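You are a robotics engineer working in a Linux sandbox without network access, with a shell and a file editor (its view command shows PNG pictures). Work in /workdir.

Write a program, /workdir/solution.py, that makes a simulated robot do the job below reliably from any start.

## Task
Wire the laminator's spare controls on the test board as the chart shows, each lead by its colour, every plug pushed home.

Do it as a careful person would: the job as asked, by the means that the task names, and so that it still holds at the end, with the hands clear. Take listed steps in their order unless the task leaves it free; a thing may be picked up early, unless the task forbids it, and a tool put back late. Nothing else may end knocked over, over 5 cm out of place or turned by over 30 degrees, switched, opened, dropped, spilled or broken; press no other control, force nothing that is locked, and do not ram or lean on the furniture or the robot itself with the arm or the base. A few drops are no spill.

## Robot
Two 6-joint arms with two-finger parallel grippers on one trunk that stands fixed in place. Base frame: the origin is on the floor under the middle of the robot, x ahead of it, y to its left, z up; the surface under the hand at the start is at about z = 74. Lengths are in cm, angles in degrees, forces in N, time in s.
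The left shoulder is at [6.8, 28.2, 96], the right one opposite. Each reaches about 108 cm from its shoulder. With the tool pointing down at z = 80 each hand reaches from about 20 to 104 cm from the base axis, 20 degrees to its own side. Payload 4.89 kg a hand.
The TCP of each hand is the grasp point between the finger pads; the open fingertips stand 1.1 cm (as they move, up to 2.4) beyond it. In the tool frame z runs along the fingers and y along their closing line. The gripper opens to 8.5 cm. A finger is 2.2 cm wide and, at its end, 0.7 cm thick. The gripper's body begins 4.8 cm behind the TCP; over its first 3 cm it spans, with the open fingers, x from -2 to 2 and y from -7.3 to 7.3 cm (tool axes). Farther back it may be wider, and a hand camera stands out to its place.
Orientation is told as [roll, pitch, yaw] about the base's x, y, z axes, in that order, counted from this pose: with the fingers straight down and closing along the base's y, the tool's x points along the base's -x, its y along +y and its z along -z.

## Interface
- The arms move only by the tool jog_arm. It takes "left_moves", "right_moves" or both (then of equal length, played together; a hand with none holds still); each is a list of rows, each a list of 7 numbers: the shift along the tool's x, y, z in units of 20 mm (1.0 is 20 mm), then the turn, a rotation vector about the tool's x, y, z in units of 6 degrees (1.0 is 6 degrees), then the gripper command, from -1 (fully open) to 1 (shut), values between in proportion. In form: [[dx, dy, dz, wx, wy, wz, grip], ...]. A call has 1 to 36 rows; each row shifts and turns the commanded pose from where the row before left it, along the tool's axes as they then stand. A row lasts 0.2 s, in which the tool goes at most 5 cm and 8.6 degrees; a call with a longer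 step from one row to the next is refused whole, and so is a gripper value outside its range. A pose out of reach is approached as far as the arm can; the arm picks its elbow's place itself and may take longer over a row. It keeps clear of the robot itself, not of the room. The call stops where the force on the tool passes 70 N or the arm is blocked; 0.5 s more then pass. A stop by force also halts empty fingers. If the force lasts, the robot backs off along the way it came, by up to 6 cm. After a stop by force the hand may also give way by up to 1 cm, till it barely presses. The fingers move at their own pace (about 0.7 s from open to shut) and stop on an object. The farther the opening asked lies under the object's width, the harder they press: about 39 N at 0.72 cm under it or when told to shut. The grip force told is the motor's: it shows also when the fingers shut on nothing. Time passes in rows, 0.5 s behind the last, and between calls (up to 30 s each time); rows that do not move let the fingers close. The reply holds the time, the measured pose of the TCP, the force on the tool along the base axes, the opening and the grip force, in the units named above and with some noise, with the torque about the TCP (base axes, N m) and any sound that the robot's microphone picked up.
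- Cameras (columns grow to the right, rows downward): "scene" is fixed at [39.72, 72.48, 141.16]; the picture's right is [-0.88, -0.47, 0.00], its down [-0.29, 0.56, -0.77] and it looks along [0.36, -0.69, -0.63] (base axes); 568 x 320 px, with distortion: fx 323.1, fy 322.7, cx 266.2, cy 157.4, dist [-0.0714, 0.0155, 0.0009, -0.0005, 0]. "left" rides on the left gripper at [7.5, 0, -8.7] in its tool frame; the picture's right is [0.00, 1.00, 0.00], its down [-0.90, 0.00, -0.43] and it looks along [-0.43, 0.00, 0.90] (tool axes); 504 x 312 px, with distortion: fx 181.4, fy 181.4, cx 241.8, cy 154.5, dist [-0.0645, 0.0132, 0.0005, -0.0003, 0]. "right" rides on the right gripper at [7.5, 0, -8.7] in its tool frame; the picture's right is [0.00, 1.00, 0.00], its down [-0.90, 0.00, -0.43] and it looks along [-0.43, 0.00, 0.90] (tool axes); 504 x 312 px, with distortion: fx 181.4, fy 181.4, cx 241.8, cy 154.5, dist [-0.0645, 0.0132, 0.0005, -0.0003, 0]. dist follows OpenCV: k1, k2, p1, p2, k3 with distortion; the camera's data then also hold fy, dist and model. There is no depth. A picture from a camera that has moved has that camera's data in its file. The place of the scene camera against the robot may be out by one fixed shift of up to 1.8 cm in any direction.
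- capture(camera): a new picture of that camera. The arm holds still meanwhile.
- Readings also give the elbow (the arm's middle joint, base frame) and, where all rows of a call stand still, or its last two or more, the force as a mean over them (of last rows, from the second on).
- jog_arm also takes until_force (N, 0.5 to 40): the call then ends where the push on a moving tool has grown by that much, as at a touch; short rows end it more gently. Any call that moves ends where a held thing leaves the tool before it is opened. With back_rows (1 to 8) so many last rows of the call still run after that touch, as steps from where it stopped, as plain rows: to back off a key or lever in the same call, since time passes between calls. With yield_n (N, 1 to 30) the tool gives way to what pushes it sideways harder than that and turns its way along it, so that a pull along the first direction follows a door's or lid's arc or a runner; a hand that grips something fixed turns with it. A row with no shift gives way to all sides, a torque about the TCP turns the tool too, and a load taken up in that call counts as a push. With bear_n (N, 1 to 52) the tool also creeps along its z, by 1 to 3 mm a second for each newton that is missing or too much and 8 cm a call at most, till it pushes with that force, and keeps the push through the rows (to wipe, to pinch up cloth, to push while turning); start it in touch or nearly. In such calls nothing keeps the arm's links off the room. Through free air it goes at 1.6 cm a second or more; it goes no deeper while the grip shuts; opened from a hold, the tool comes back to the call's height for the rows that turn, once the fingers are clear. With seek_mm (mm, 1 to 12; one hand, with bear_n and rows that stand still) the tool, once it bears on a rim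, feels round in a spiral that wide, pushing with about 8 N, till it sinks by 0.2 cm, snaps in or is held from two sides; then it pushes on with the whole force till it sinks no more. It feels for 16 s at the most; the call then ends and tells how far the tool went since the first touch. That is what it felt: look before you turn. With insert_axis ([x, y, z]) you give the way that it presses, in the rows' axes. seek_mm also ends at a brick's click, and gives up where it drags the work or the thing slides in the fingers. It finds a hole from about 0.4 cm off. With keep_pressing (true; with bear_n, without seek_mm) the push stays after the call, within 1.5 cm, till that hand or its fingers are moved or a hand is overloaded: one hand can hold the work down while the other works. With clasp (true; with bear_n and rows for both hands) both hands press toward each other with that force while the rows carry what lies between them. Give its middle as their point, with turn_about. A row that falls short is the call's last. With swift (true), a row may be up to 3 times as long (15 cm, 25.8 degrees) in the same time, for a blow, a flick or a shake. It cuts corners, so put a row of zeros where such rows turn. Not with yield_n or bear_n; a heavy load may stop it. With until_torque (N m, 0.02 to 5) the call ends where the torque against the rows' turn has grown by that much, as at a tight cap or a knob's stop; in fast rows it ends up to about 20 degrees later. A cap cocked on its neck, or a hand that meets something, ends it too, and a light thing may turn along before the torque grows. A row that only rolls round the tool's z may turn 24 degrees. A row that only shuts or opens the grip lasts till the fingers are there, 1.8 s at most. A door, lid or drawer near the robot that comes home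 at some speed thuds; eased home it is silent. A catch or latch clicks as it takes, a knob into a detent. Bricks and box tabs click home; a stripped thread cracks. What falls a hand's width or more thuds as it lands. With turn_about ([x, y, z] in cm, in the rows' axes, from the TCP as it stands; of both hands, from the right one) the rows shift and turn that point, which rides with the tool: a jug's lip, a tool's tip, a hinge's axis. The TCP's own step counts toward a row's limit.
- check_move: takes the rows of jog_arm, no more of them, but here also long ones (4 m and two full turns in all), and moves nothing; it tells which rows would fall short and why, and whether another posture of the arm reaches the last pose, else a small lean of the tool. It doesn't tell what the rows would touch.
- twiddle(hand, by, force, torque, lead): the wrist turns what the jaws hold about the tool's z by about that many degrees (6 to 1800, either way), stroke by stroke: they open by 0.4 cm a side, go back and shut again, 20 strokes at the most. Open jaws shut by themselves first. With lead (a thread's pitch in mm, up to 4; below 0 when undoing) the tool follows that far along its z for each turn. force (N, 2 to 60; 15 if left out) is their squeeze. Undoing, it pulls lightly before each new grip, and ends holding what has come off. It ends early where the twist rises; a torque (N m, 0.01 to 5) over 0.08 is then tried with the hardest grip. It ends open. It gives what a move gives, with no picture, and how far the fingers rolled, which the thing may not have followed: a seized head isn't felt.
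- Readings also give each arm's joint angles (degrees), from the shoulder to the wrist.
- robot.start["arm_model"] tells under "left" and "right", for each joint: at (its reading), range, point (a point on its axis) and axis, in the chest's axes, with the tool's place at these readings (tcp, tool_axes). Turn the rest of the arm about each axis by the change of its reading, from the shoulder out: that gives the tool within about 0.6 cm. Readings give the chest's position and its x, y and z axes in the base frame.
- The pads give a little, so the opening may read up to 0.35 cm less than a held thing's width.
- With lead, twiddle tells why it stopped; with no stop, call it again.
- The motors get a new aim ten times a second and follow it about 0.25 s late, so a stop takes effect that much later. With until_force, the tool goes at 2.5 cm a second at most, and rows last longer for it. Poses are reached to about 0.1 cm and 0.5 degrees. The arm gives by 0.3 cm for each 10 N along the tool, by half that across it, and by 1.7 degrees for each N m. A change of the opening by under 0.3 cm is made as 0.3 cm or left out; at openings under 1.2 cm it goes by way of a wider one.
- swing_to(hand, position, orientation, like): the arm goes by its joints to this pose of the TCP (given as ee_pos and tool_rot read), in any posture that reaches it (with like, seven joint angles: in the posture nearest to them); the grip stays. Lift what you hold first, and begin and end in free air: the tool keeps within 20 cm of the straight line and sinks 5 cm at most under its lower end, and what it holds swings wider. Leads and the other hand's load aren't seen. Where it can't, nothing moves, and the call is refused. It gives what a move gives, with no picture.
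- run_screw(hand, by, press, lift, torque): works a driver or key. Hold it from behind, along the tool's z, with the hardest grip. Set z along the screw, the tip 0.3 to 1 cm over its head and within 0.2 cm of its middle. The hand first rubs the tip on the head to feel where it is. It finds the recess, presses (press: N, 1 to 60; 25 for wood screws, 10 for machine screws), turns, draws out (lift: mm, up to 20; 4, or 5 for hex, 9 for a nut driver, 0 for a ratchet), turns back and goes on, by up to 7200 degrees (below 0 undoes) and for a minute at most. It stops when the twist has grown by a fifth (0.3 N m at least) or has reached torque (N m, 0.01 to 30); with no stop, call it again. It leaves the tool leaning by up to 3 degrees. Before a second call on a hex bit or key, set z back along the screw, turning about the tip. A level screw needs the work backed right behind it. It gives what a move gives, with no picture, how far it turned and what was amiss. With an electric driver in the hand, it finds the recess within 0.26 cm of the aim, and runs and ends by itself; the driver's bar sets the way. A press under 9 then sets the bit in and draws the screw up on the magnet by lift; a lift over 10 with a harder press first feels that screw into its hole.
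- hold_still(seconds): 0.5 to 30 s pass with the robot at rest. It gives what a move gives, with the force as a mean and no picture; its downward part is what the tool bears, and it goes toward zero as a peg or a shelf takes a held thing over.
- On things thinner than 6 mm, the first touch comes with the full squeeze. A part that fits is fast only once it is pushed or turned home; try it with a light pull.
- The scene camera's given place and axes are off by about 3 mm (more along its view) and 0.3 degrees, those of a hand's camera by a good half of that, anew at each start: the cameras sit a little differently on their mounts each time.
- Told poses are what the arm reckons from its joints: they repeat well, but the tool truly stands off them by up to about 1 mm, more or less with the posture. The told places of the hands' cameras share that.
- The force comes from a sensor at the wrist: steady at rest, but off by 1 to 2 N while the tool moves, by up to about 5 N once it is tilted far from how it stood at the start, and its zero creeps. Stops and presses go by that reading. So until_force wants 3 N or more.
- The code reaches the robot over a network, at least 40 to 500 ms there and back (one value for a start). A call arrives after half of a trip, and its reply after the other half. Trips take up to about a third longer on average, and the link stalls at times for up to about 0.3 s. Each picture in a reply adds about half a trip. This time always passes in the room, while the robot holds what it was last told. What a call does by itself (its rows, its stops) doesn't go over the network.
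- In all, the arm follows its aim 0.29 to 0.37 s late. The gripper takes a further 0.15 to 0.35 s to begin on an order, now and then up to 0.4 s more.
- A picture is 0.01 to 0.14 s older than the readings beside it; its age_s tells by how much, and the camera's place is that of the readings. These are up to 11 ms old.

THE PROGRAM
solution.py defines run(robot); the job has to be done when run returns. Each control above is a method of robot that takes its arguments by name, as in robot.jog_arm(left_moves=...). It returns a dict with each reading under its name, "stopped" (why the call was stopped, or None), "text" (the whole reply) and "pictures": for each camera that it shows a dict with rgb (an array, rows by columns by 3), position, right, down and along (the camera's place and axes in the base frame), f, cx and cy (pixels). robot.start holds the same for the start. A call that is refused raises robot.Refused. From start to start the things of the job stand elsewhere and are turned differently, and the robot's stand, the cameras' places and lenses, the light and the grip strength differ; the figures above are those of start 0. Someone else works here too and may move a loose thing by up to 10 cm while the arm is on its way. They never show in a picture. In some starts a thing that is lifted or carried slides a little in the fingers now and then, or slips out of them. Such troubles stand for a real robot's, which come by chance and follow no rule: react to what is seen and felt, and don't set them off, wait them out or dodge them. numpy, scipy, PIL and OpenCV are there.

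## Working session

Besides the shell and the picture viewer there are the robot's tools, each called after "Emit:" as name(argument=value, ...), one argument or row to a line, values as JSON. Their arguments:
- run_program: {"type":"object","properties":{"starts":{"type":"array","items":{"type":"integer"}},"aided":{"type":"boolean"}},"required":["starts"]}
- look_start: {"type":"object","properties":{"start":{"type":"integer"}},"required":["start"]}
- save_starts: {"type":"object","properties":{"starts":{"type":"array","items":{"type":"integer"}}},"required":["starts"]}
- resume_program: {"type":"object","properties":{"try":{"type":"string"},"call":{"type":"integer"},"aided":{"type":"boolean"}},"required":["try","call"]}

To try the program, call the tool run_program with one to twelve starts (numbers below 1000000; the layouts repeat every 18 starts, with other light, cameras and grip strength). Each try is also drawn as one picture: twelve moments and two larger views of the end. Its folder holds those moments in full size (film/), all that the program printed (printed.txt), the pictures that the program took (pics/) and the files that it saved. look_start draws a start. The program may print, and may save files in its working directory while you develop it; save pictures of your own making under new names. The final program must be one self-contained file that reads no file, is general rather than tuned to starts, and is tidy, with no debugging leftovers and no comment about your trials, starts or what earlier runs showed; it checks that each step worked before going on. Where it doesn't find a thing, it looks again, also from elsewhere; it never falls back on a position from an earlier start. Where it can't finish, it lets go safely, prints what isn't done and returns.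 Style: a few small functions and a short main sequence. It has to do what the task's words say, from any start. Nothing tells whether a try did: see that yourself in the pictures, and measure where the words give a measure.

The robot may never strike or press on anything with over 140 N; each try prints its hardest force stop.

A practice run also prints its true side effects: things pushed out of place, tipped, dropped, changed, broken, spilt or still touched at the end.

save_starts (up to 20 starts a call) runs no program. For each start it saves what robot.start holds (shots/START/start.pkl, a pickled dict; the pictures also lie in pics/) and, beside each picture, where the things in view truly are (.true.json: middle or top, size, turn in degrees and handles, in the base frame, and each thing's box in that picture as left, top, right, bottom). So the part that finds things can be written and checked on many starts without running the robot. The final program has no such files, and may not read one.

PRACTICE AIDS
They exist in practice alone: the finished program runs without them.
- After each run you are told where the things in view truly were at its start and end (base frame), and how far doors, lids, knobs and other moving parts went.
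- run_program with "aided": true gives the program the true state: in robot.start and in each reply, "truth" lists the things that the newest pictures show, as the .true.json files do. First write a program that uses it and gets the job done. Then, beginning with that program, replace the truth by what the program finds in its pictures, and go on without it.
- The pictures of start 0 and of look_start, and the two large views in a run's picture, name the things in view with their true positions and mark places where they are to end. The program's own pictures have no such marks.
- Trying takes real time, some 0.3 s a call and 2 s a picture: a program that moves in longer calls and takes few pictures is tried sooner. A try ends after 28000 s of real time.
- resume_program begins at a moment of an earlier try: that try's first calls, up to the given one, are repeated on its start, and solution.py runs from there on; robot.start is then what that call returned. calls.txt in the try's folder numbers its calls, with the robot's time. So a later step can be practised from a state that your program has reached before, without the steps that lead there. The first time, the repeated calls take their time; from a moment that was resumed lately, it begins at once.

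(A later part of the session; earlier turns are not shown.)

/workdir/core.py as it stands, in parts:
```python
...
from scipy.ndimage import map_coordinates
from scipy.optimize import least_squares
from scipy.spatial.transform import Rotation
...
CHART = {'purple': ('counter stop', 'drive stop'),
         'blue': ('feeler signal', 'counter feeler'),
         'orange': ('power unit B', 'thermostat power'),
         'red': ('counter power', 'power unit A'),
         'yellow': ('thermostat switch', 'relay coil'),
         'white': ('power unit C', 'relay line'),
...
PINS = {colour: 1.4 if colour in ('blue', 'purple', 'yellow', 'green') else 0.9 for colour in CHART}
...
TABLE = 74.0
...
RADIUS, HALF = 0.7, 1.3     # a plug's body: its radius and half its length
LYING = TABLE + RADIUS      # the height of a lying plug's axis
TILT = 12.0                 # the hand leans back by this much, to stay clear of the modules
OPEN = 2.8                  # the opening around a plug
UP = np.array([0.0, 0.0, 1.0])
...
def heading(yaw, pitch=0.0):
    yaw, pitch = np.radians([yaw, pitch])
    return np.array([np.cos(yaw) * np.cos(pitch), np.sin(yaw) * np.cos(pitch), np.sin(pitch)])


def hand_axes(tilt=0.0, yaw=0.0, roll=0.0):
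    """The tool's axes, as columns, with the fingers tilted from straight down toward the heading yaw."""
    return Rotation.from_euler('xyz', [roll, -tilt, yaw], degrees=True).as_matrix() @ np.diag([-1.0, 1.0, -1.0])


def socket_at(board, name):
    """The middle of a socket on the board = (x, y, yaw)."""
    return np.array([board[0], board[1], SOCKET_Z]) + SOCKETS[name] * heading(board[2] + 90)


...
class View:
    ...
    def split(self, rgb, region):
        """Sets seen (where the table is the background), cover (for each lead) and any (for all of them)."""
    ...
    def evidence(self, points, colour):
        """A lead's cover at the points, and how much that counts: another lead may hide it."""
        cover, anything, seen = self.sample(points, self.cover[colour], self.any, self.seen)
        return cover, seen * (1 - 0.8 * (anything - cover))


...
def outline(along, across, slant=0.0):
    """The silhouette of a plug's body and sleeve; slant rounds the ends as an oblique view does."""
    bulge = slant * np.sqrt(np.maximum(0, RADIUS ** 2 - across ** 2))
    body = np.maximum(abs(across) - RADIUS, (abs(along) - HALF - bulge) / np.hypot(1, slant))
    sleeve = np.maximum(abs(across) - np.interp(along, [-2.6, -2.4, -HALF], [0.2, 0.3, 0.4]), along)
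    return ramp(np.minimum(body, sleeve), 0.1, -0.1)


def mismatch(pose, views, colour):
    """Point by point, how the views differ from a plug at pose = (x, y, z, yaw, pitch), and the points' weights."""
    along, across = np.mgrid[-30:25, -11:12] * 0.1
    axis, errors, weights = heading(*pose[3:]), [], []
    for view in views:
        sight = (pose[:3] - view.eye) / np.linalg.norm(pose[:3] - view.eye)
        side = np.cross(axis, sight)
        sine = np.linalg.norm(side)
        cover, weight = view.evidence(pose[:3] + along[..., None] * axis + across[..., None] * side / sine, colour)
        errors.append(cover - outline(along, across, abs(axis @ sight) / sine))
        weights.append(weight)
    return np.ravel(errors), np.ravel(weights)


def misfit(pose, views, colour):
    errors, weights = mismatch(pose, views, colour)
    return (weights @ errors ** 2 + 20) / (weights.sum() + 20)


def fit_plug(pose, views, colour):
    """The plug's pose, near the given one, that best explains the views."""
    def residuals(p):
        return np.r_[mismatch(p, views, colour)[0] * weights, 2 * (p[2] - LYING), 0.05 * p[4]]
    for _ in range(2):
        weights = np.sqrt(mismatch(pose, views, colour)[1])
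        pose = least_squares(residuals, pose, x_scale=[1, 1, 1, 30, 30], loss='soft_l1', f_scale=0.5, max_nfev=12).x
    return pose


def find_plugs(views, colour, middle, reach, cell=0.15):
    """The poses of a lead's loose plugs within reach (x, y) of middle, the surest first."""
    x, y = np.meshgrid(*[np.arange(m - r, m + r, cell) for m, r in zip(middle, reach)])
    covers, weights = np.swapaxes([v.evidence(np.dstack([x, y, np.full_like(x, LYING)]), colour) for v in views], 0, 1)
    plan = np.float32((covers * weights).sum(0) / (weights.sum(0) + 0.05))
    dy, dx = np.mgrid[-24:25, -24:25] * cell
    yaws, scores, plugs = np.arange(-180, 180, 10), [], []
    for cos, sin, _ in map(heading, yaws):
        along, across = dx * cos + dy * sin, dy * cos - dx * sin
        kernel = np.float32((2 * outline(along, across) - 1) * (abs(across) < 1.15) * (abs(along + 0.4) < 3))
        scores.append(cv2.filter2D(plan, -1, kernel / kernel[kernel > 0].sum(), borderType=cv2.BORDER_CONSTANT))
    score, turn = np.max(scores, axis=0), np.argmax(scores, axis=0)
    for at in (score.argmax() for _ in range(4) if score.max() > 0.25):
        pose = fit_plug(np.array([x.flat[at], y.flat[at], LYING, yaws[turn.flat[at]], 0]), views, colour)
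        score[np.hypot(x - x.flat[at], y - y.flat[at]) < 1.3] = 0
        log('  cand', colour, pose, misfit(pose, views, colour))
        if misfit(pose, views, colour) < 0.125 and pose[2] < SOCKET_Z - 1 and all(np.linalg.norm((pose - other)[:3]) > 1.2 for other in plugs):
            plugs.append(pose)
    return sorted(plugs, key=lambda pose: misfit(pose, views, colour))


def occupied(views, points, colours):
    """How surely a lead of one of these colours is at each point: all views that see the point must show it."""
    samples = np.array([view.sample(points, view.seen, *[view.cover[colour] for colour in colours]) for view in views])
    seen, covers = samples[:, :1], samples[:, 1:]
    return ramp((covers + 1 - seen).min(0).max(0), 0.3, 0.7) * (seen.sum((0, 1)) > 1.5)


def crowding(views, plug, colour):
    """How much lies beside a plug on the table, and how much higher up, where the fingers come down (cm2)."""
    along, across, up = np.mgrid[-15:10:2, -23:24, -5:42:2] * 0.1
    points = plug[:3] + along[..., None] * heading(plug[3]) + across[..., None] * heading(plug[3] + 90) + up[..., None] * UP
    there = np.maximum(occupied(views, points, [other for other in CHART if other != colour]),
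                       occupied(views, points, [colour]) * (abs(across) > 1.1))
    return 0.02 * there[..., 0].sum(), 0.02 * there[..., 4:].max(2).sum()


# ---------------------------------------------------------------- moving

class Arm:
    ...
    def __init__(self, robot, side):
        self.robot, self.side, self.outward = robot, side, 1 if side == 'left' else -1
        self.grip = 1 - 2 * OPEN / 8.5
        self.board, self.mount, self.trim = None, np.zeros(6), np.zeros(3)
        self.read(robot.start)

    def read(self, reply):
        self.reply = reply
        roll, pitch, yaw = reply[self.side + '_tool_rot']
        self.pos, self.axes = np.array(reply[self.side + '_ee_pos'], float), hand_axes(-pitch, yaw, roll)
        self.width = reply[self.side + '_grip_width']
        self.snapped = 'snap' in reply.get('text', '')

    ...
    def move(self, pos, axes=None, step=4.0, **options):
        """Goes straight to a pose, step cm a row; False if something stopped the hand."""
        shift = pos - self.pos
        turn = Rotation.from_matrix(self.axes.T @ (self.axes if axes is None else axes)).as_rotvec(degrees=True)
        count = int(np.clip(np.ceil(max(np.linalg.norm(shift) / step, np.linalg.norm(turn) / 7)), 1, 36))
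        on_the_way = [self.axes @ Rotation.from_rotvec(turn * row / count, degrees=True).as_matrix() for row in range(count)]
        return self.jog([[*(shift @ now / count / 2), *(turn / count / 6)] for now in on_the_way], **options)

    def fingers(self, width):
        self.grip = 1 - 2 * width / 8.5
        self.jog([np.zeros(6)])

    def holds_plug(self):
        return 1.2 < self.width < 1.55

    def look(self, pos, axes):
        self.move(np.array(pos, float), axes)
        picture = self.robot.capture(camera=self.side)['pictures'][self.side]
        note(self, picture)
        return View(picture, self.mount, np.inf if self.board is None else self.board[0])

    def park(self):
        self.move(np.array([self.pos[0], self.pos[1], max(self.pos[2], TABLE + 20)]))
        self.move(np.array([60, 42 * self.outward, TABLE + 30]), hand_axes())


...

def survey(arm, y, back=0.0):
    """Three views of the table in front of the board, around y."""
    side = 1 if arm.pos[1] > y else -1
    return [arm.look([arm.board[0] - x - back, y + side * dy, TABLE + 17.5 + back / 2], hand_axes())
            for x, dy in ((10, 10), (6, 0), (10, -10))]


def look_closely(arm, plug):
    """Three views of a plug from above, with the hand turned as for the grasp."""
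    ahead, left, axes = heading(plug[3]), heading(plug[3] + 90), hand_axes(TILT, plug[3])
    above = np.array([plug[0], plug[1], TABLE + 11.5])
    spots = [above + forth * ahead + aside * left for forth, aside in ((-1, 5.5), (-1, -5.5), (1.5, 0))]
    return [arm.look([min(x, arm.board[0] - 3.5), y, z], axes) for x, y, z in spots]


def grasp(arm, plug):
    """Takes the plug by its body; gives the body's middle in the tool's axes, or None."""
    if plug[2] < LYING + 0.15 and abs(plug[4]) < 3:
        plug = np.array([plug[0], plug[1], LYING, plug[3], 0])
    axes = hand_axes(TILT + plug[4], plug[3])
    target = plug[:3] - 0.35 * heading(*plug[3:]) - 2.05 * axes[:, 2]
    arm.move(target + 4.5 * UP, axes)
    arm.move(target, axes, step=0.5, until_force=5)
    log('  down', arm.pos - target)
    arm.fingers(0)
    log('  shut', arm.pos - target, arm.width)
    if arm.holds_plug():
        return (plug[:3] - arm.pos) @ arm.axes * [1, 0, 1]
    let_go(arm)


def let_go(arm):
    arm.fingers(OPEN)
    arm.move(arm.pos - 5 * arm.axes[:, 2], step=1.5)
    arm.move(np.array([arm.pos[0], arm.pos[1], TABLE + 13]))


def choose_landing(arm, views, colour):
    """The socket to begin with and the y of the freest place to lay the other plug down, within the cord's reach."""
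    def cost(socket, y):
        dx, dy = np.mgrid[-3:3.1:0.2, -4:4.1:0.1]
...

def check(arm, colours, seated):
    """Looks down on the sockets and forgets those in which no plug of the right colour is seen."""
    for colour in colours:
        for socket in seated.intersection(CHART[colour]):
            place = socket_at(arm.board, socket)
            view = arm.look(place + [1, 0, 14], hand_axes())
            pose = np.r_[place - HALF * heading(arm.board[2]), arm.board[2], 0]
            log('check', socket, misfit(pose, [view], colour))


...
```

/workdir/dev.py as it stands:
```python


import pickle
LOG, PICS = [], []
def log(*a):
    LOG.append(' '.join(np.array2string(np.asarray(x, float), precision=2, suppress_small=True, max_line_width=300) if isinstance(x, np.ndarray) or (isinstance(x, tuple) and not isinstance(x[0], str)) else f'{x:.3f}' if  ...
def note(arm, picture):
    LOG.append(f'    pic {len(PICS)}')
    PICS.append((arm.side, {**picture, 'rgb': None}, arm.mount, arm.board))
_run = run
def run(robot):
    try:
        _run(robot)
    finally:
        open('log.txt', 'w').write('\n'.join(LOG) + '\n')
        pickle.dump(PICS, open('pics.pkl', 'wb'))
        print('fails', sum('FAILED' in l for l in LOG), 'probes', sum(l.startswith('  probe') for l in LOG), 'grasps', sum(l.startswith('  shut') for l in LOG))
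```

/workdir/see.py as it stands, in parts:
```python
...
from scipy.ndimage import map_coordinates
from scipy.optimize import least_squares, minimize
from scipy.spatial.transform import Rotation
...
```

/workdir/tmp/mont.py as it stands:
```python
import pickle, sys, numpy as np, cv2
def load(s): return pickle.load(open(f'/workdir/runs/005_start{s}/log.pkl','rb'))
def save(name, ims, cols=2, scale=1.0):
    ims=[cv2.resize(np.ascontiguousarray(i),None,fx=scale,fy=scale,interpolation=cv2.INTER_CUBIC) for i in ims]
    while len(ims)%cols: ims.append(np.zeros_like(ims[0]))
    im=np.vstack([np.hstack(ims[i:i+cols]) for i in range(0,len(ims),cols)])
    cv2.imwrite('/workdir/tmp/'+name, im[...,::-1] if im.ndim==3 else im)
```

View /workdir/tmp/a.png

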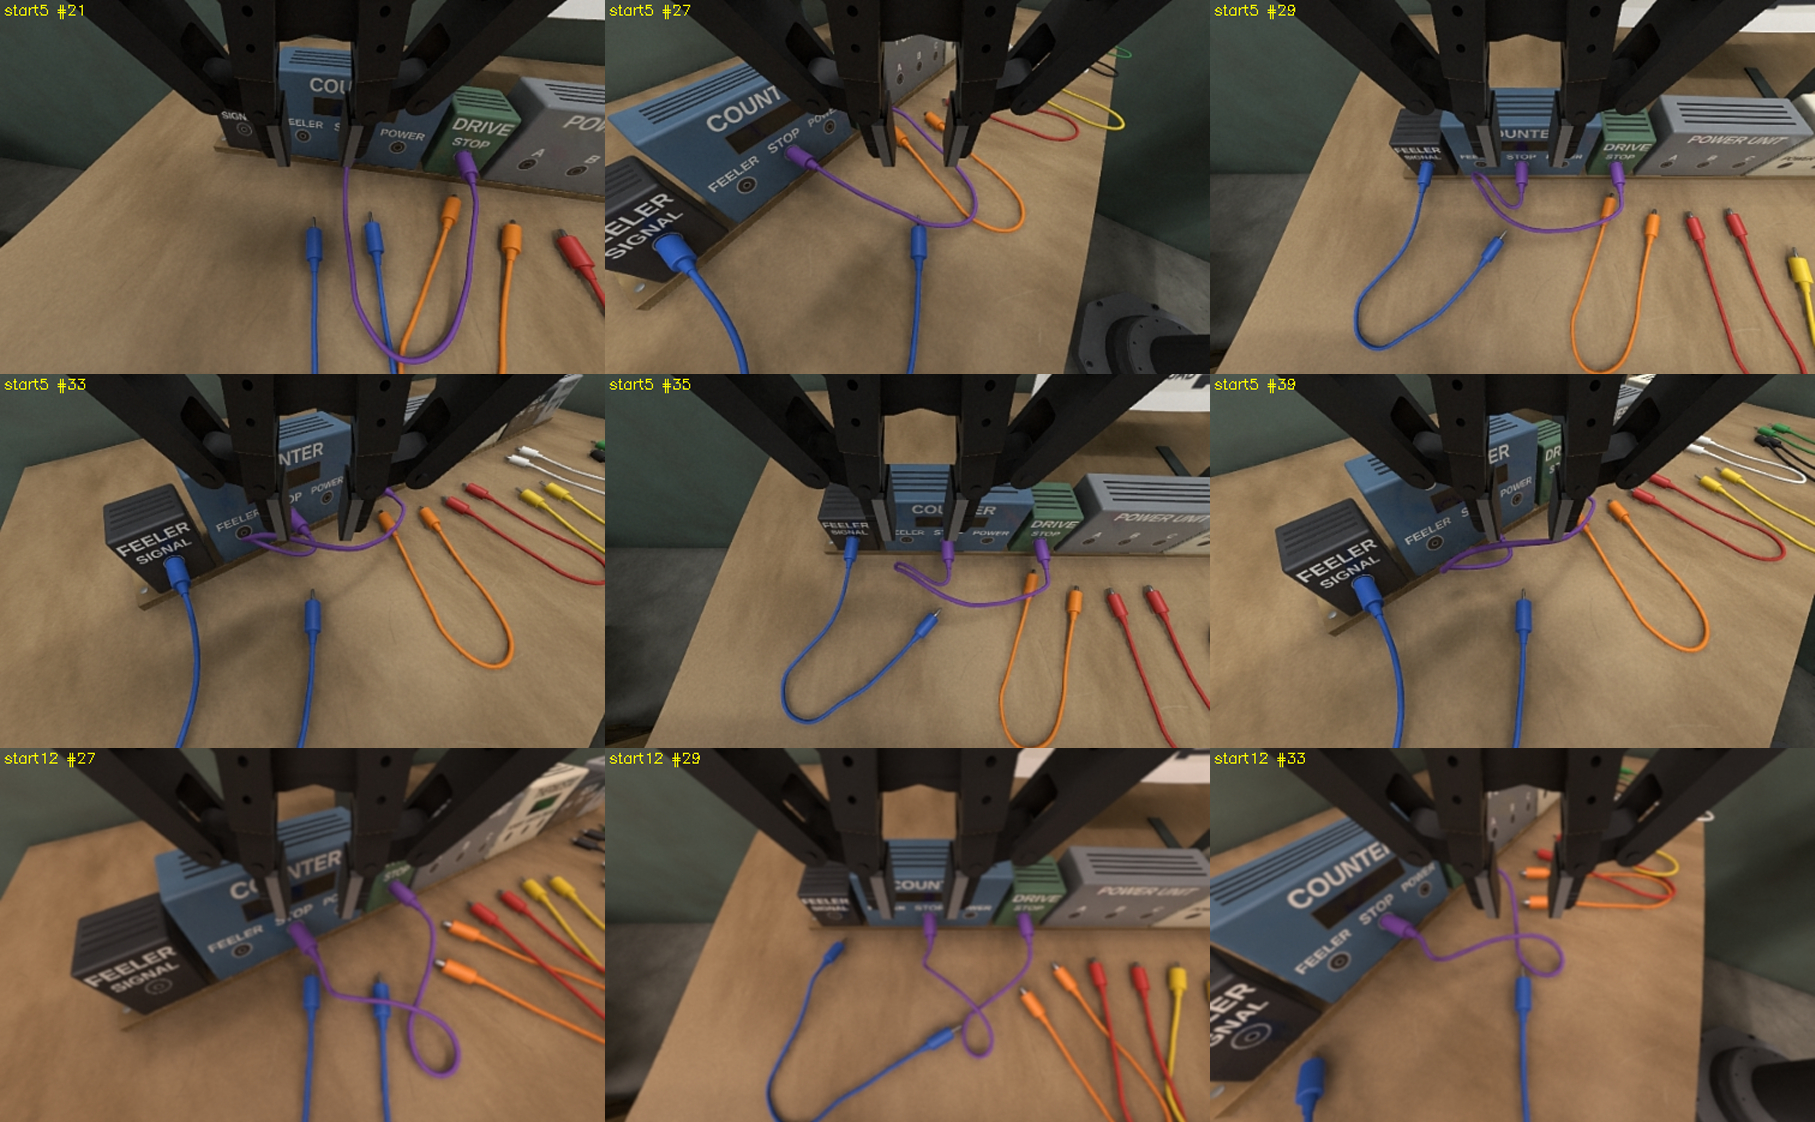

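```bash
cd /workdir; cp core.py tmp/core_v1.py; python - <<'E'
s=open('core.py').read()
s=s.replace("from scipy.optimize import least_squares","from scipy.optimize import least_squares, minimize")
s=s.replace("OPEN = 2.8                  # the opening around a plug","OPEN = 2.3                  # the opening around a plug\nWALL = 43.2                 # the arm nears the wall once its wrist is this far right of the board's middle")
a=s.index("def mismatch("); b=s.index("def find_plugs(")
s=s[:a]+'''def misfit(pose, views, colour):
    """How much the views differ from a plug at pose = (x, y, z, yaw, pitch)."""
    along, across = np.mgrid[-30:25, -11:12] * 0.1
    axis, error, total = heading(*pose[3:]), 20.0, 20.0
    for view in views:
        sight = (pose[:3] - view.eye) / np.linalg.norm(pose[:3] - view.eye)
        side = np.cross(axis, sight)
        sine = np.linalg.norm(side)
        cover, weight = view.evidence(pose[:3] + along[..., None] * axis + across[..., None] * side / sine, colour)
        error += (weight * (cover - outline(along, across, abs(axis @ sight) / sine)) ** 2).sum()
        total += weight.sum()
    return error / total


def fit_plug(pose, views, colour, steps):
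    """The plug's pose, near the given one, that best explains the views."""
    def cost(p):
        return misfit(p, views, colour) + 0.002 * (p[2] - LYING) ** 2 + 1e-5 * p[4] ** 2
    simplex = np.vstack([pose, pose + np.diag([0.2, 0.2, 0.3, 5, -6])])
    return minimize(cost, pose, method='Nelder-Mead', options={'initial_simplex': simplex, 'maxfev': steps}).x


def settled(plug):
    """The pose made exact where the plug evidently rests on the table."""
    pitch = 0.0 if -2.5 < plug[4] < 6 else plug[4]
    resting = LYING + HALF * abs(np.sin(np.radians(pitch)))
    return np.array([plug[0], plug[1], resting if plug[2] < resting + 0.3 else plug[2] - 0.1, plug[3], pitch])


'''+s[b:]
s=s.replace("def find_plugs(views, colour, middle, reach, cell=0.15):","def find_plugs(views, colour, middle, reach, steps, cell=0.15):")
s=s.replace("yaws[turn.flat[at]], 0]), views, colour)","yaws[turn.flat[at]], 0]), views, colour, steps)")
s=s.replace("for _ in range(4) if score.max() > 0.25","for _ in range(4) if score.max() > 0.3")
a=s.index("def crowding("); b=s.index("# ---------------------------------------------------------------- moving")
s=s[:a]+'''def crowding(views, pose, colour):
    """How much lies where the fingers would come down around a pose: cm2 higher up, and a share of those on the table."""
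    along, across, up = np.mgrid[-17:15:2, -21:22, -5:42:2] * 0.1
    points = (pose[:3] + (along - 0.15 * up)[..., None] * heading(pose[3])
              + across[..., None] * heading(pose[3] + 90) + up[..., None] * UP)
    there = np.maximum(occupied(views, points, [other for other in CHART if other != colour]),
                       occupied(views, points, [colour]) * (abs(across) > 1.1))
    return 0.02 * there[..., 4:].max(2).sum() + 0.005 * there[..., 0].sum()


def trace_cord(views, plug, colour):
    """Poses 1 cm apart from the plug along its cord, as far as that lies on the table; each heads toward the plug."""
    poses = [np.r_[plug[:2] - back * heading(plug[3])[:2], LYING, plug[3], 0] for back in range(4)]
    turns, reach = np.arange(-36, 37, 3), np.arange(0.5, 2.6, 0.25)
    for _ in range(18):
        ways = np.array([heading(poses[-1][3] + turn) for turn in turns])
        points = poses[-1][:3] - 0.4 * UP - ways[:, None] * reach[:, None]
        covers, weights = np.swapaxes([view.evidence(points, colour) for view in views], 0, 1)
        score = (covers * weights).sum((0, 2)) / (weights.sum((0, 2)) + 1) - 0.003 * abs(turns)
        if score.max() < 0.25:
            break
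        poses.append(poses[-1] + np.r_[-ways[score.argmax()], turns[score.argmax()], 0])
    return poses


'''+s[b:]
s=s.replace("self.board, self.mount, self.trim = None, np.zeros(6), np.zeros(3)","self.board, self.mount = None, np.zeros(6)")
s=s.replace('''    def look(self, pos, axes):
        self.move(np.array(pos, float), axes)
''','''    def past_wall(self, pos, axes):
        """How much too near the wall this pose would bring the arm."""
        return 0.0 if self.board is None else max(0.0, self.board[1] - WALL - (pos[1] - 24.2 * axes[1, 2]))

    def look(self, pos, axes):
        self.move(np.add(pos, [0, self.past_wall(pos, axes), 0]), axes)
''')
s=s.replace("60, 42 * self.outward","60, 36 * self.outward")
a=s.index("def survey("); b=s.index("def check(")
s=s[:a]+'''def survey(arm, y, back=0.0):
    """Three views of the table in front of the board, around y."""
    y, side = max(y, arm.board[1] - WALL + 10), 1 if arm.pos[1] > y else -1
    return [arm.look([arm.board[0] - x - back, y + side * dy, TABLE + 17.5 + back / 2], hand_axes())
            for x, dy in ((11, 10), (6, 0), (11, -10))]


def look_closely(arm, pose):
    """Three views of a plug or cord from above, with the hand turned as for the grasp."""
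    ahead, left, axes = heading(pose[3]), heading(pose[3] + 90), hand_axes(TILT, pose[3])
    above = np.array([pose[0], pose[1], TABLE + 11.5])
    spots = [above + forth * ahead + aside * left for forth, aside in ((-1, 6.5), (-1, -6.5), (2.5, 0))]
    return [arm.look([min(x, arm.board[0] - 3.5), y, z], axes) for x, y, z in spots]


def hindrance(arm, views, pose, colour, blocked=()):
    """What speaks against a grasp at this pose; below 1 it can be tried."""
    yaw = (pose[3] + 180) % 360 - 180
    gripper_x = pose[0] + 6.0 * abs(heading(yaw)[1]) + 0.5
    out_of_reach = gripper_x > arm.board[0] or abs(yaw) > 135 or arm.past_wall(pose, hand_axes(TILT, yaw)) > 0
    tried = sum(np.linalg.norm((pose - other)[:2]) < 1 for other in blocked)
    return crowding(views, pose, colour) + 9 * out_of_reach + tried + 0.001 * abs(yaw)


def descend(arm, target, axes):
    """Brings the open fingers down to the target; False where they meet something well above it."""
    arm.move(np.array([*(target - 1.5 * axes[:, 2] / -axes[2, 2])[:2], TABLE + 10]), axes)
    arm.move(target - 1.5 * axes[:, 2], axes, step=0.5, until_force=4) and arm.move(target, axes, step=0.25, until_force=4)
    log('  down', arm.pos - target)
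    return np.linalg.norm(arm.pos - target) < 0.4


def let_go(arm):
    arm.fingers(OPEN)
    arm.move(arm.pos - 4.5 * arm.axes[:, 2], step=1.5)
    arm.move(np.array([arm.pos[0], arm.pos[1], TABLE + 13]))


def grasp(arm, plug):
    """Takes the plug by its body; gives the body's middle and the plug's pitch in the hand, or None."""
    axes = hand_axes(np.clip(TILT + plug[4], 0, 30), plug[3])
    if descend(arm, plug[:3] - 0.35 * heading(*plug[3:]) - 2.05 * axes[:, 2], axes):
        arm.fingers(0)
        log('  shut', arm.width)
        if arm.holds_plug():
            return (plug[:3] - arm.pos) @ arm.axes * [1, 0, 1], np.clip(TILT + plug[4], 0, 30) - plug[4]
    log('  FAILED grasp')
    let_go(arm)


def carry(arm, pos, axes):
    """Backs the pin out from under any cord, lifts the plug over the other leads and takes it above pos."""
    back = arm.axes[:, 0] * [1, 1, 0]
    return (arm.move(arm.pos + 0.5 * UP + 1.8 * back, step=0.5, until_force=6)
            and arm.move(np.array([*arm.pos[:2], TABLE + 9]), step=0.5, until_force=6)
            and arm.move(np.array([*pos[:2], TABLE + 9]), axes, step=1, until_force=6) and arm.holds_plug())


def insert(arm, touching, axes, pin):
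    """Feels for the socket around where the pin should touch it and pushes the plug home; True once it snaps in."""
    inward, left, face = heading(arm.board[2]), heading(arm.board[2] + 90), -0.08
    probes = [(0, 0), (0, 1), (0, -1), (0, 0), (0, 2), (0, -2), (1, 0.5), (-1, 0.5), (1, -0.5), (-1, -0.5), (0, 3), (0, -3)]
    if not arm.move(touching - 0.9 * inward, axes, step=0.5, until_force=8):
        return False
    for aside, up in probes:
        aim = touching + 0.28 * (aside * left + up * UP)
        arm.move(aim + (face - 0.4) * inward, axes)
        arm.move(aim + pin * inward, axes, step=0.2, until_force=10)
        log('  probe', aside, up, arm.pos - touching, arm.snapped)
        depth = (arm.pos - touching) @ inward
        face = min(face, depth)
        for force in (28, 40):
            if depth > face + 0.2 and not arm.snapped and arm.holds_plug():
                arm.move(arm.pos + 2.2 * inward, axes, step=0.12, until_force=force)
                log('  push', force, arm.pos - touching, arm.snapped, arm.width)
        if arm.snapped:
            return True
        slid = (arm.pos - touching) @ inward > pin or not arm.holds_plug()
        arm.move(arm.pos - ((arm.pos - aim) @ inward - face + 0.6) * inward, step=1)
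        if slid:
            break
    return False


def put_down(arm, views, colour, held):
    """Lays the held plug on the freest place nearby."""
    if arm.holds_plug():
        places = [np.array([arm.board[0] - x, arm.pos[1] + dy, LYING, 0, 0]) for x in (8, 11, 14, 17) for dy in range(-6, 7, 2)]
        place = min(places, key=lambda pose: hindrance(arm, views, pose, colour) + 0.03 * np.linalg.norm(pose[:3] - arm.pos))
        axes = hand_axes(TILT)
        target = place[:3] - axes @ held
        arm.move(arm.pos + [-1.5, 0, 2], step=0.5, until_force=6)
        arm.move(target + 4 * UP, axes, step=1, until_force=6)
        arm.move(np.array([*arm.pos[:2], target[2]]), step=0.5, until_force=4)
    let_go(arm)


def plan_pull(arm, views, plugs, colour, blocked):
    """Where to pinch a cord and how to shift it, so that its plug comes to lie free; None if nowhere."""
    options = []
    for plug in plugs:
        cord = trace_cord(views, plug, colour)
        costs = [hindrance(arm, views, pose, colour, blocked) for pose in cord]
        log('  cord', np.array(costs), cord[-1])
        for pinch in range(5, len(cord) - 1):
            there = occupied(views, cord[pinch][:3] - np.outer([0.5, 0.3, 0.1], UP), [colour]).max()
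            covered = max(crowding(views, pose, colour) for pose in cord[pinch:pinch + 2]) if False else 0
            shifts = [(-pull * heading(cord[pinch][3]), cord[pull], costs[pull]) for pull in range(2, min(len(cord), 14))]
            if pinch <= 6:
                for aside in (-5, -3, 3, 5):
                    shift = aside * heading(plug[3] + 90)
                    shifts.append((shift, plug + np.r_[shift, 0, 0], 0.3 + hindrance(arm, views, plug + np.r_[shift, 0, 0], colour, blocked)))
            for shift, end, cost in shifts:
                passed = max(costs[pinch:pinch + 1 + int(np.linalg.norm(shift))])
                edge = max(0, arm.board[0] - 20 - end[0])
                wall = arm.past_wall(cord[pinch][:3] + shift, hand_axes())
                options.append((costs[pinch] * 1.5 + 0.3 * min(passed, 3) + 2 * (1 - there) + cost + edge + 9 * (wall > 0) + 0.02 * np.linalg.norm(shift) + 0.01 * pinch,
                                cord[pinch], shift, end))
    if options:
        best = min(options, key=lambda option: option[0])
        log('  pull', *best)
        if best[0] < 9:
            return best[1:3]


def pull_cord(arm, pinch, shift):
    """Pinches a cord that lies on the table and draws it along."""
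    target = np.array([pinch[0], pinch[1], TABLE + 2.5])
    if descend(arm, target, hand_axes(0, pinch[3])):
        arm.fingers(0.1)
        log('  pinch', arm.width, np.array(arm.reply[arm.side + '_force']))
        if 0.15 < arm.width < 0.6:
            arm.move(target + 1.5 * UP, step=0.5, until_force=4)
            arm.move(target + 1.5 * UP + shift, step=0.5, until_force=4)
            log('  pulled', arm.pos - target, arm.width)
            arm.move(arm.pos - 0.8 * UP, step=0.5, until_force=4)
    let_go(arm)


def plug_in(arm, views, plug, colour, socket):
    """Takes a lying plug and pushes it into a socket; False, with the hand empty, where that fails."""
    grip = grasp(arm, plug)
    if grip is None:
        return False
    held, tilt = grip
    axes, inward = hand_axes(tilt, arm.board[2]), heading(arm.board[2])
    touching = socket_at(arm.board, socket) - (HALF + PINS[colour]) * inward - axes @ held
    if carry(arm, touching - 1.5 * inward, axes) and insert(arm, touching, axes, PINS[colour]):
        let_go(arm)
        return True
    log('  FAILED', socket)
    put_down(arm, views, colour, held)
    return False


def wire(arm, colour, seated):
    """Plugs in both ends of a lead, looking anew before each step."""
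    sockets = {socket: socket_at(arm.board, socket) for socket in CHART[colour]}
    y, lost, blocked = np.mean(list(sockets.values()), axis=0)[1], 0, []
    for _ in range(8):
        free = [socket for socket in sockets if socket not in seated]
        if not free:
            return
        log(colour, free, arm.reply['clock'])
        views = survey(arm, y, back=8 * (lost % 2))
        plugs = find_plugs(views, colour, (arm.board[0] - 16, y), (16, 40), 80)[:len(free)]
        if not plugs:
            lost += 1
            continue
        y = np.mean([plug[1] for plug in plugs])
        toward = np.sign(np.mean([sockets[socket][1] for socket in free]) - y)
        costs = [hindrance(arm, views, plug, colour, blocked) for plug in plugs]
        log('  crowd', np.array(costs))
        best = np.argmin([cost - 0.04 * toward * (plug[1] - y) for cost, plug in zip(costs, plugs)])
        plug, other = plugs[best], plugs[best - 1]
        if costs[best] < 1.5:
            close = look_closely(arm, plug)
            again = find_plugs(close, colour, plug, (1, 1), 250)
            if not again:
                blocked.append(plug)
                continue
            plug = settled(again[0])
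            log('  plug', again[0], hindrance(arm, close, plug, colour, blocked))
            socket = max(free, key=lambda socket: abs(sockets[socket][1] - other[1]))
            if hindrance(arm, close, plug, colour, blocked) < 1 and plug_in(arm, views, plug, colour, socket):
                seated.add(socket)
            else:
                blocked += [plug, plug]
        else:
            plan = plan_pull(arm, views, plugs, colour, blocked)
            if plan:
                pull_cord(arm, *plan)


'''+s[b:]
s=s.replace("            covered = max(crowding(views, pose, colour) for pose in cord[pinch:pinch + 2]) if False else 0\n","")
open('core.py','w').write(s)
d=open('dev.py').read()
d=d.replace("    LOG.append(f'    pic {len(PICS)}')","    if arm.reply['clock'] > CAP: raise TimeoutError\n    LOG.append(f'    pic {len(PICS)}')").replace("LOG, PICS = [], []","LOG, PICS, CAP = [], [], 1050")
d=d.replace("    finally:","    except TimeoutError:\n        print('CAP')\n    finally:")
d=d.replace("l.startswith('  shut') for l in LOG))","l.startswith('  shut') for l in LOG), 'pulls', sum(l.startswith('  pull ') for l in LOG))")
open('dev.py','w').write(d)
E
cd tmp; cat > t7.py <<'E'
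from rl import *
import re
for run in ('007_start0','007_start12','007_start2','007_start5'):
    L=open(f'/workdir/runs/{run}/log.txt').read().split('\n'); seen=set()
    for k,l in enumerate(L):
        if l.startswith('    pic'): i=int(l.split()[1])
        if l and l[0]!=' ': c=l.split()[0]
        if l.startswith('  plug'):
            p=np.array([float(x) for x in l.split('[')[1].split(']')[0].split()])
            key=(c,round(p[0]/2),round(p[1]/2))
            if key in seen: continue
            seen.add(key)
            V=[view(run,j) for j in (i-2,i-1,i)]; S=[view(run,j) for j in (i-5,i-4,i-3)]
            t=time.time(); q=find_plugs(V,c,p,(1,1),250)
            nxt=[x for x in L[k+1:k+9] if x.startswith('  shut')][0]
            if q: print(run[9:],i,c,q[0][2:],round(misfit(q[0],V,c),3),'crowd %.2f %.2f'%(crowding(S,p,c),crowding(V,q[0],c)),nxt.split(']')[0].split()[-1],nxt[-5:-1])
            else: print(run[9:],i,c,'none')
print(time.time()-t)
E
python t7.py
```

```text
0 9 purple [ 74.82 -14.67   1.73] 0.011 crowd 0.00 0.00 -0.02 1.41
0 15 purple [  74.91 -102.36   -4.18] 0.011 crowd 0.00 0.00 0.06 1.41
0 21 blue [ 74.77 151.18  12.99] 0.067 crowd 1.24 5.82 -0.06 1.41
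0 27 blue [ 74.78 -50.93   0.9 ] 0.009 crowd 0.00 0.00 0.02 1.41
0 33 orange [74.9   8.33  3.13] 0.019 crowd 0.00 0.00 -0.08 1.41
0 39 orange [74.77 53.35  1.23] 0.025 crowd 0.44 0.64 0.22 1.41
0 45 orange [74.91 30.04  1.4 ] 0.021 crowd 0.91 0.96 0.95 0.00
0 81 red [ 74.77 177.19  17.37] 0.075 crowd 0.01 0.00 0.01 1.41
0 87 red [ 75.2  -12.46 -17.02] 0.011 crowd 1.26 0.91 0.03 1.41
0 93 red [ 74.75 -65.16   1.56] 0.009 crowd 0.00 0.00 0.03 1.41
0 99 red [ 74.79 -99.23   2.44] 0.067 crowd 2.44 1.62 1.06 0.00
0 105 red [ 74.8  -92.5   -5.44] 0.037 crowd 1.61 0.97 0.04 1.37
0 111 red [ 74.87 135.08   9.41] 0.061 crowd 0.00 4.77 0.04 1.37
0 128 yellow [ 74.71 178.52  18.31] 0.075 crowd 0.00 0.00 -0.11 1.41
0 134 yellow [ 74.81 -66.57   0.41] 0.033 crowd 0.06 0.16 0.02 1.92
0 140 yellow [ 74.87 -69.4    1.31] 0.032 crowd 0.01 0.03 0.03 1.92
0 158 yellow [ 74.8  -74.49   1.38] 0.034 crowd 0.00 0.00 -0.12 1.89
0 170 white [ 74.94 -61.2    2.52] 0.057 crowd 0.59 4.35 0.98 0.22
0 218 black [ 74.67 169.66  15.41] 0.069 crowd 0.00 0.00 -0.07 1.41
0 224 black [  74.78 -132.23   13.87] 0.072 crowd 0.00 0.00 0.02 1.41
0 230 green [ 74.77 174.8   13.8 ] 0.08 crowd 0.29 0.33 -0.05 1.41
0 236 green [ 74.78 154.49  19.95] 0.059 crowd 0.28 0.00 0.03 1.41
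12 9 purple [74.92 -5.98  0.68] 0.017 crowd 0.01 0.03 -0.02 1.40
12 15 purple [  74.94 -102.22   -3.88] 0.01 crowd 0.00 0.00 -0.11 1.35
12 21 blue [ 74.82 142.58  11.46] 0.07 crowd 1.82 5.04 1.13 0.28
12 33 blue [ 74.86 -62.09   1.13] 0.011 crowd 0.00 0.85 0.06 1.40
12 39 blue [74.81 64.54 15.76] 0.074 crowd 0.00 0.00 -0.06 1.40
12 45 orange [74.79 29.04  3.76] 0.03 crowd 0.00 0.00 -0.11 1.40
12 51 orange [ 74.81 -51.28   2.31] 0.02 crowd 0.62 0.47 0.21 1.40
12 57 orange [ 75.08 -93.43  -5.66] 0.039 crowd 0.29 1.03 -0.01 1.35
12 63 orange [ 74.76 -97.66  23.89] 0.084 crowd 0.57 0.19 0.04 1.40
12 69 orange [ 75.04 -56.86  -6.78] 0.021 crowd 0.09 0.23 -0.03 1.40
12 75 orange [75.   56.44 -2.84] 0.034 crowd 0.08 0.46 0.03 1.35
12 81 orange [ 75.07 132.36  18.63] 0.079 crowd 0.16 0.33 -0.05 1.35
12 87 orange [75.11 60.01 -6.71] 0.032 crowd 0.00 0.55 -0.04 1.40
12 93 red [74.77 -5.52  0.96] 0.012 crowd 0.00 0.00 -0.09 1.40
12 99 red [ 74.79 -63.31   1.76] 0.011 crowd 0.00 0.00 -0.06 1.40
12 115 yellow [ 74.76 -53.11   2.89] 0.019 crowd 0.39 0.00 0. 1.40
12 121 yellow [  74.85 -139.52   17.45] 0.078 crowd 0.23 0.50 0.93 0.00
12 133 white [  74.94 -162.09   18.46] 0.076 crowd 0.44 0.05 -0.08 1.40
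12 139 white [74.82 11.66  1.16] 0.018 crowd 0.00 0.00 -0.05 1.40
12 145 white [ 74.95 -55.88  -2.3 ] 0.009 crowd 0.00 0.00 0.02 1.35
12 157 black [74.58  4.   -1.81] 0.024 crowd 0.01 0.00 0. 1.40
12 163 black [ 74.61 -98.53  -3.6 ] 0.027 crowd 0.00 0.00 -0.02 1.40
12 169 green [ 74.81 -16.84   1.52] 0.009 crowd 0.00 0.00 -0.06 1.40
12 175 green [74.74 54.11  0.49] 0.01 crowd 0.00 0.00 0.04 1.40
2 9 purple [ 74.83 177.92  12.01] 0.069 crowd 0.42 0.00 -0.03 1.40
2 15 purple [  74.95 -119.93   21.79] 0.069 crowd 1.46 0.34 0.9 0.00
2 27 blue [ 74.79 149.41  10.69] 0.073 crowd 0.31 2.17 0.04 1.40
2 33 blue [ 74.75 -48.86   1.82] 0.01 crowd 0.50 1.47 -0.01 1.40
2 39 blue [ 74.78 136.66  10.2 ] 0.072 crowd 0.00 0.10 0.09 1.36
2 45 blue [ 74.89 170.98  -1.29] 0.117 crowd 5.56 6.33 0.3 1.40
2 57 blue [ 74.94 174.09  10.  ] 0.081 crowd 2.66 3.58 0.87 0.28
2 75 orange [  74.79 -169.13   12.7 ] 0.091 crowd 0.00 0.00 0.02 1.40
2 81 orange [74.78 43.62  2.92] 0.036 crowd 0.15 0.54 -0.03 1.40
2 93 orange [  74.99 -133.43   12.84] 0.114 crowd 1.36 2.67 0.72 0.00
2 117 orange [74.78 38.34  4.66] 0.025 crowd 0.00 0.00 -0.01 1.40
2 123 red [ 74.77 177.64   7.7 ] 0.066 crowd 0.00 0.00 -0.04 1.40
2 129 red [  74.76 -103.41    1.13] 0.012 crowd 0.00 0.00 -0.05 1.36
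2 135 red [ 74.79 -55.64   1.84] 0.01 crowd 0.00 0.00 0.05 1.40
2 180 yellow [ 74.79 176.97  14.81] 0.087 crowd 0.00 0.00 0.02 1.40
2 186 yellow [ 74.87 -52.75   6.72] 0.051 crowd 0.00 0.00 -0.03 1.40
2 192 white [ 74.86 -20.02  -1.12] 0.017 crowd 0.00 0.07 -0.03 1.40
2 198 white [  74.93 -161.37   22.23] 0.082 crowd 0.17 1.00 -0.04 1.40
2 204 black [ 74.85 168.93  18.26] 0.066 crowd 0.00 0.00 -0.03 1.40
2 210 black [74.61 26.38 -4.75] 0.038 crowd 0.00 0.00 -0.07 1.40
2 216 black [ 74.81 -82.71  30.64] 0.077 crowd 0.00 0.01 -0.02 1.40
2 222 black [74.63 50.8  -5.77] 0.056 crowd 0.00 0.00 -0.07 1.36
2 228 green [74.74 30.49  1.9 ] 0.035 crowd 0.74 1.21 1.04 0.00
2 240 green [ 74.84 147.8   19.28] 0.099 crowd 0.08 0.53 -0.05 1.40
5 9 purple [74.76  7.9   1.29] 0.009 crowd 0.00 0.00 0.04 1.40
5 15 purple [74.84 59.52  0.62] 0.012 crowd 0.31 0.71 0.16 1.40
5 21 blue [74.79 10.29  0.72] 0.009 crowd 0.00 0.00 -0.06 1.40
5 27 blue [ 74.83 -57.     0.94] 0.01 crowd 0.30 2.64 -0.04 1.40
5 33 blue [ 74.8  146.32  12.44] 0.07 crowd 0.00 0.00 0.01 1.40
5 39 blue [ 74.77 138.04  13.03] 0.073 crowd 0.00 0.01 0.11 1.40
5 45 orange [ 74.81 157.71  13.66] 0.08 crowd 0.24 0.00 -0.03 1.40
5 51 orange [75.07  9.73 -8.81] 0.018 crowd 0.06 0.00 -0.01 1.35
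5 57 orange [  74.76 -131.84   14.78] 0.086 crowd 0.00 0.00 -0.07 1.40
5 63 orange [ 74.8  -81.28  18.07] 0.084 crowd 0.13 0.01 0. 1.40
5 69 orange [74.93 43.81  2.21] 0.024 crowd 0.49 1.36 0.03 1.40
5 93 red [74.74  6.47  0.87] 0.01 crowd 0.09 0.00 0. 1.40
5 99 red [  74.8  -100.86    0.75] 0.009 crowd 0.00 0.00 0. 1.40
5 116 yellow [ 74.7  -10.57   2.98] 0.016 crowd 0.00 0.00 0.03 1.40
5 122 yellow [74.77 54.79  1.76] 0.018 crowd 0.00 0.00 -0.02 1.40
5 128 white [  74.95 -165.54   21.3 ] 0.079 crowd 0.00 0.00 -0.05 1.40
5 134 white [ 74.89 -45.53  -0.58] 0.017 crowd 0.00 0.18 0.01 1.40
5 140 black [ 74.83 -33.1    3.95] 0.059 crowd 3.24 3.38 1.19 0.00
5 188 green [ 74.77 -17.33   1.24] 0.009 crowd 0.00 0.00 0. 1.40
5 194 green [ 74.82 -55.9    0.67] 0.01 crowd 0.00 0.00 -0.03 1.35
0.5120086669921875
```

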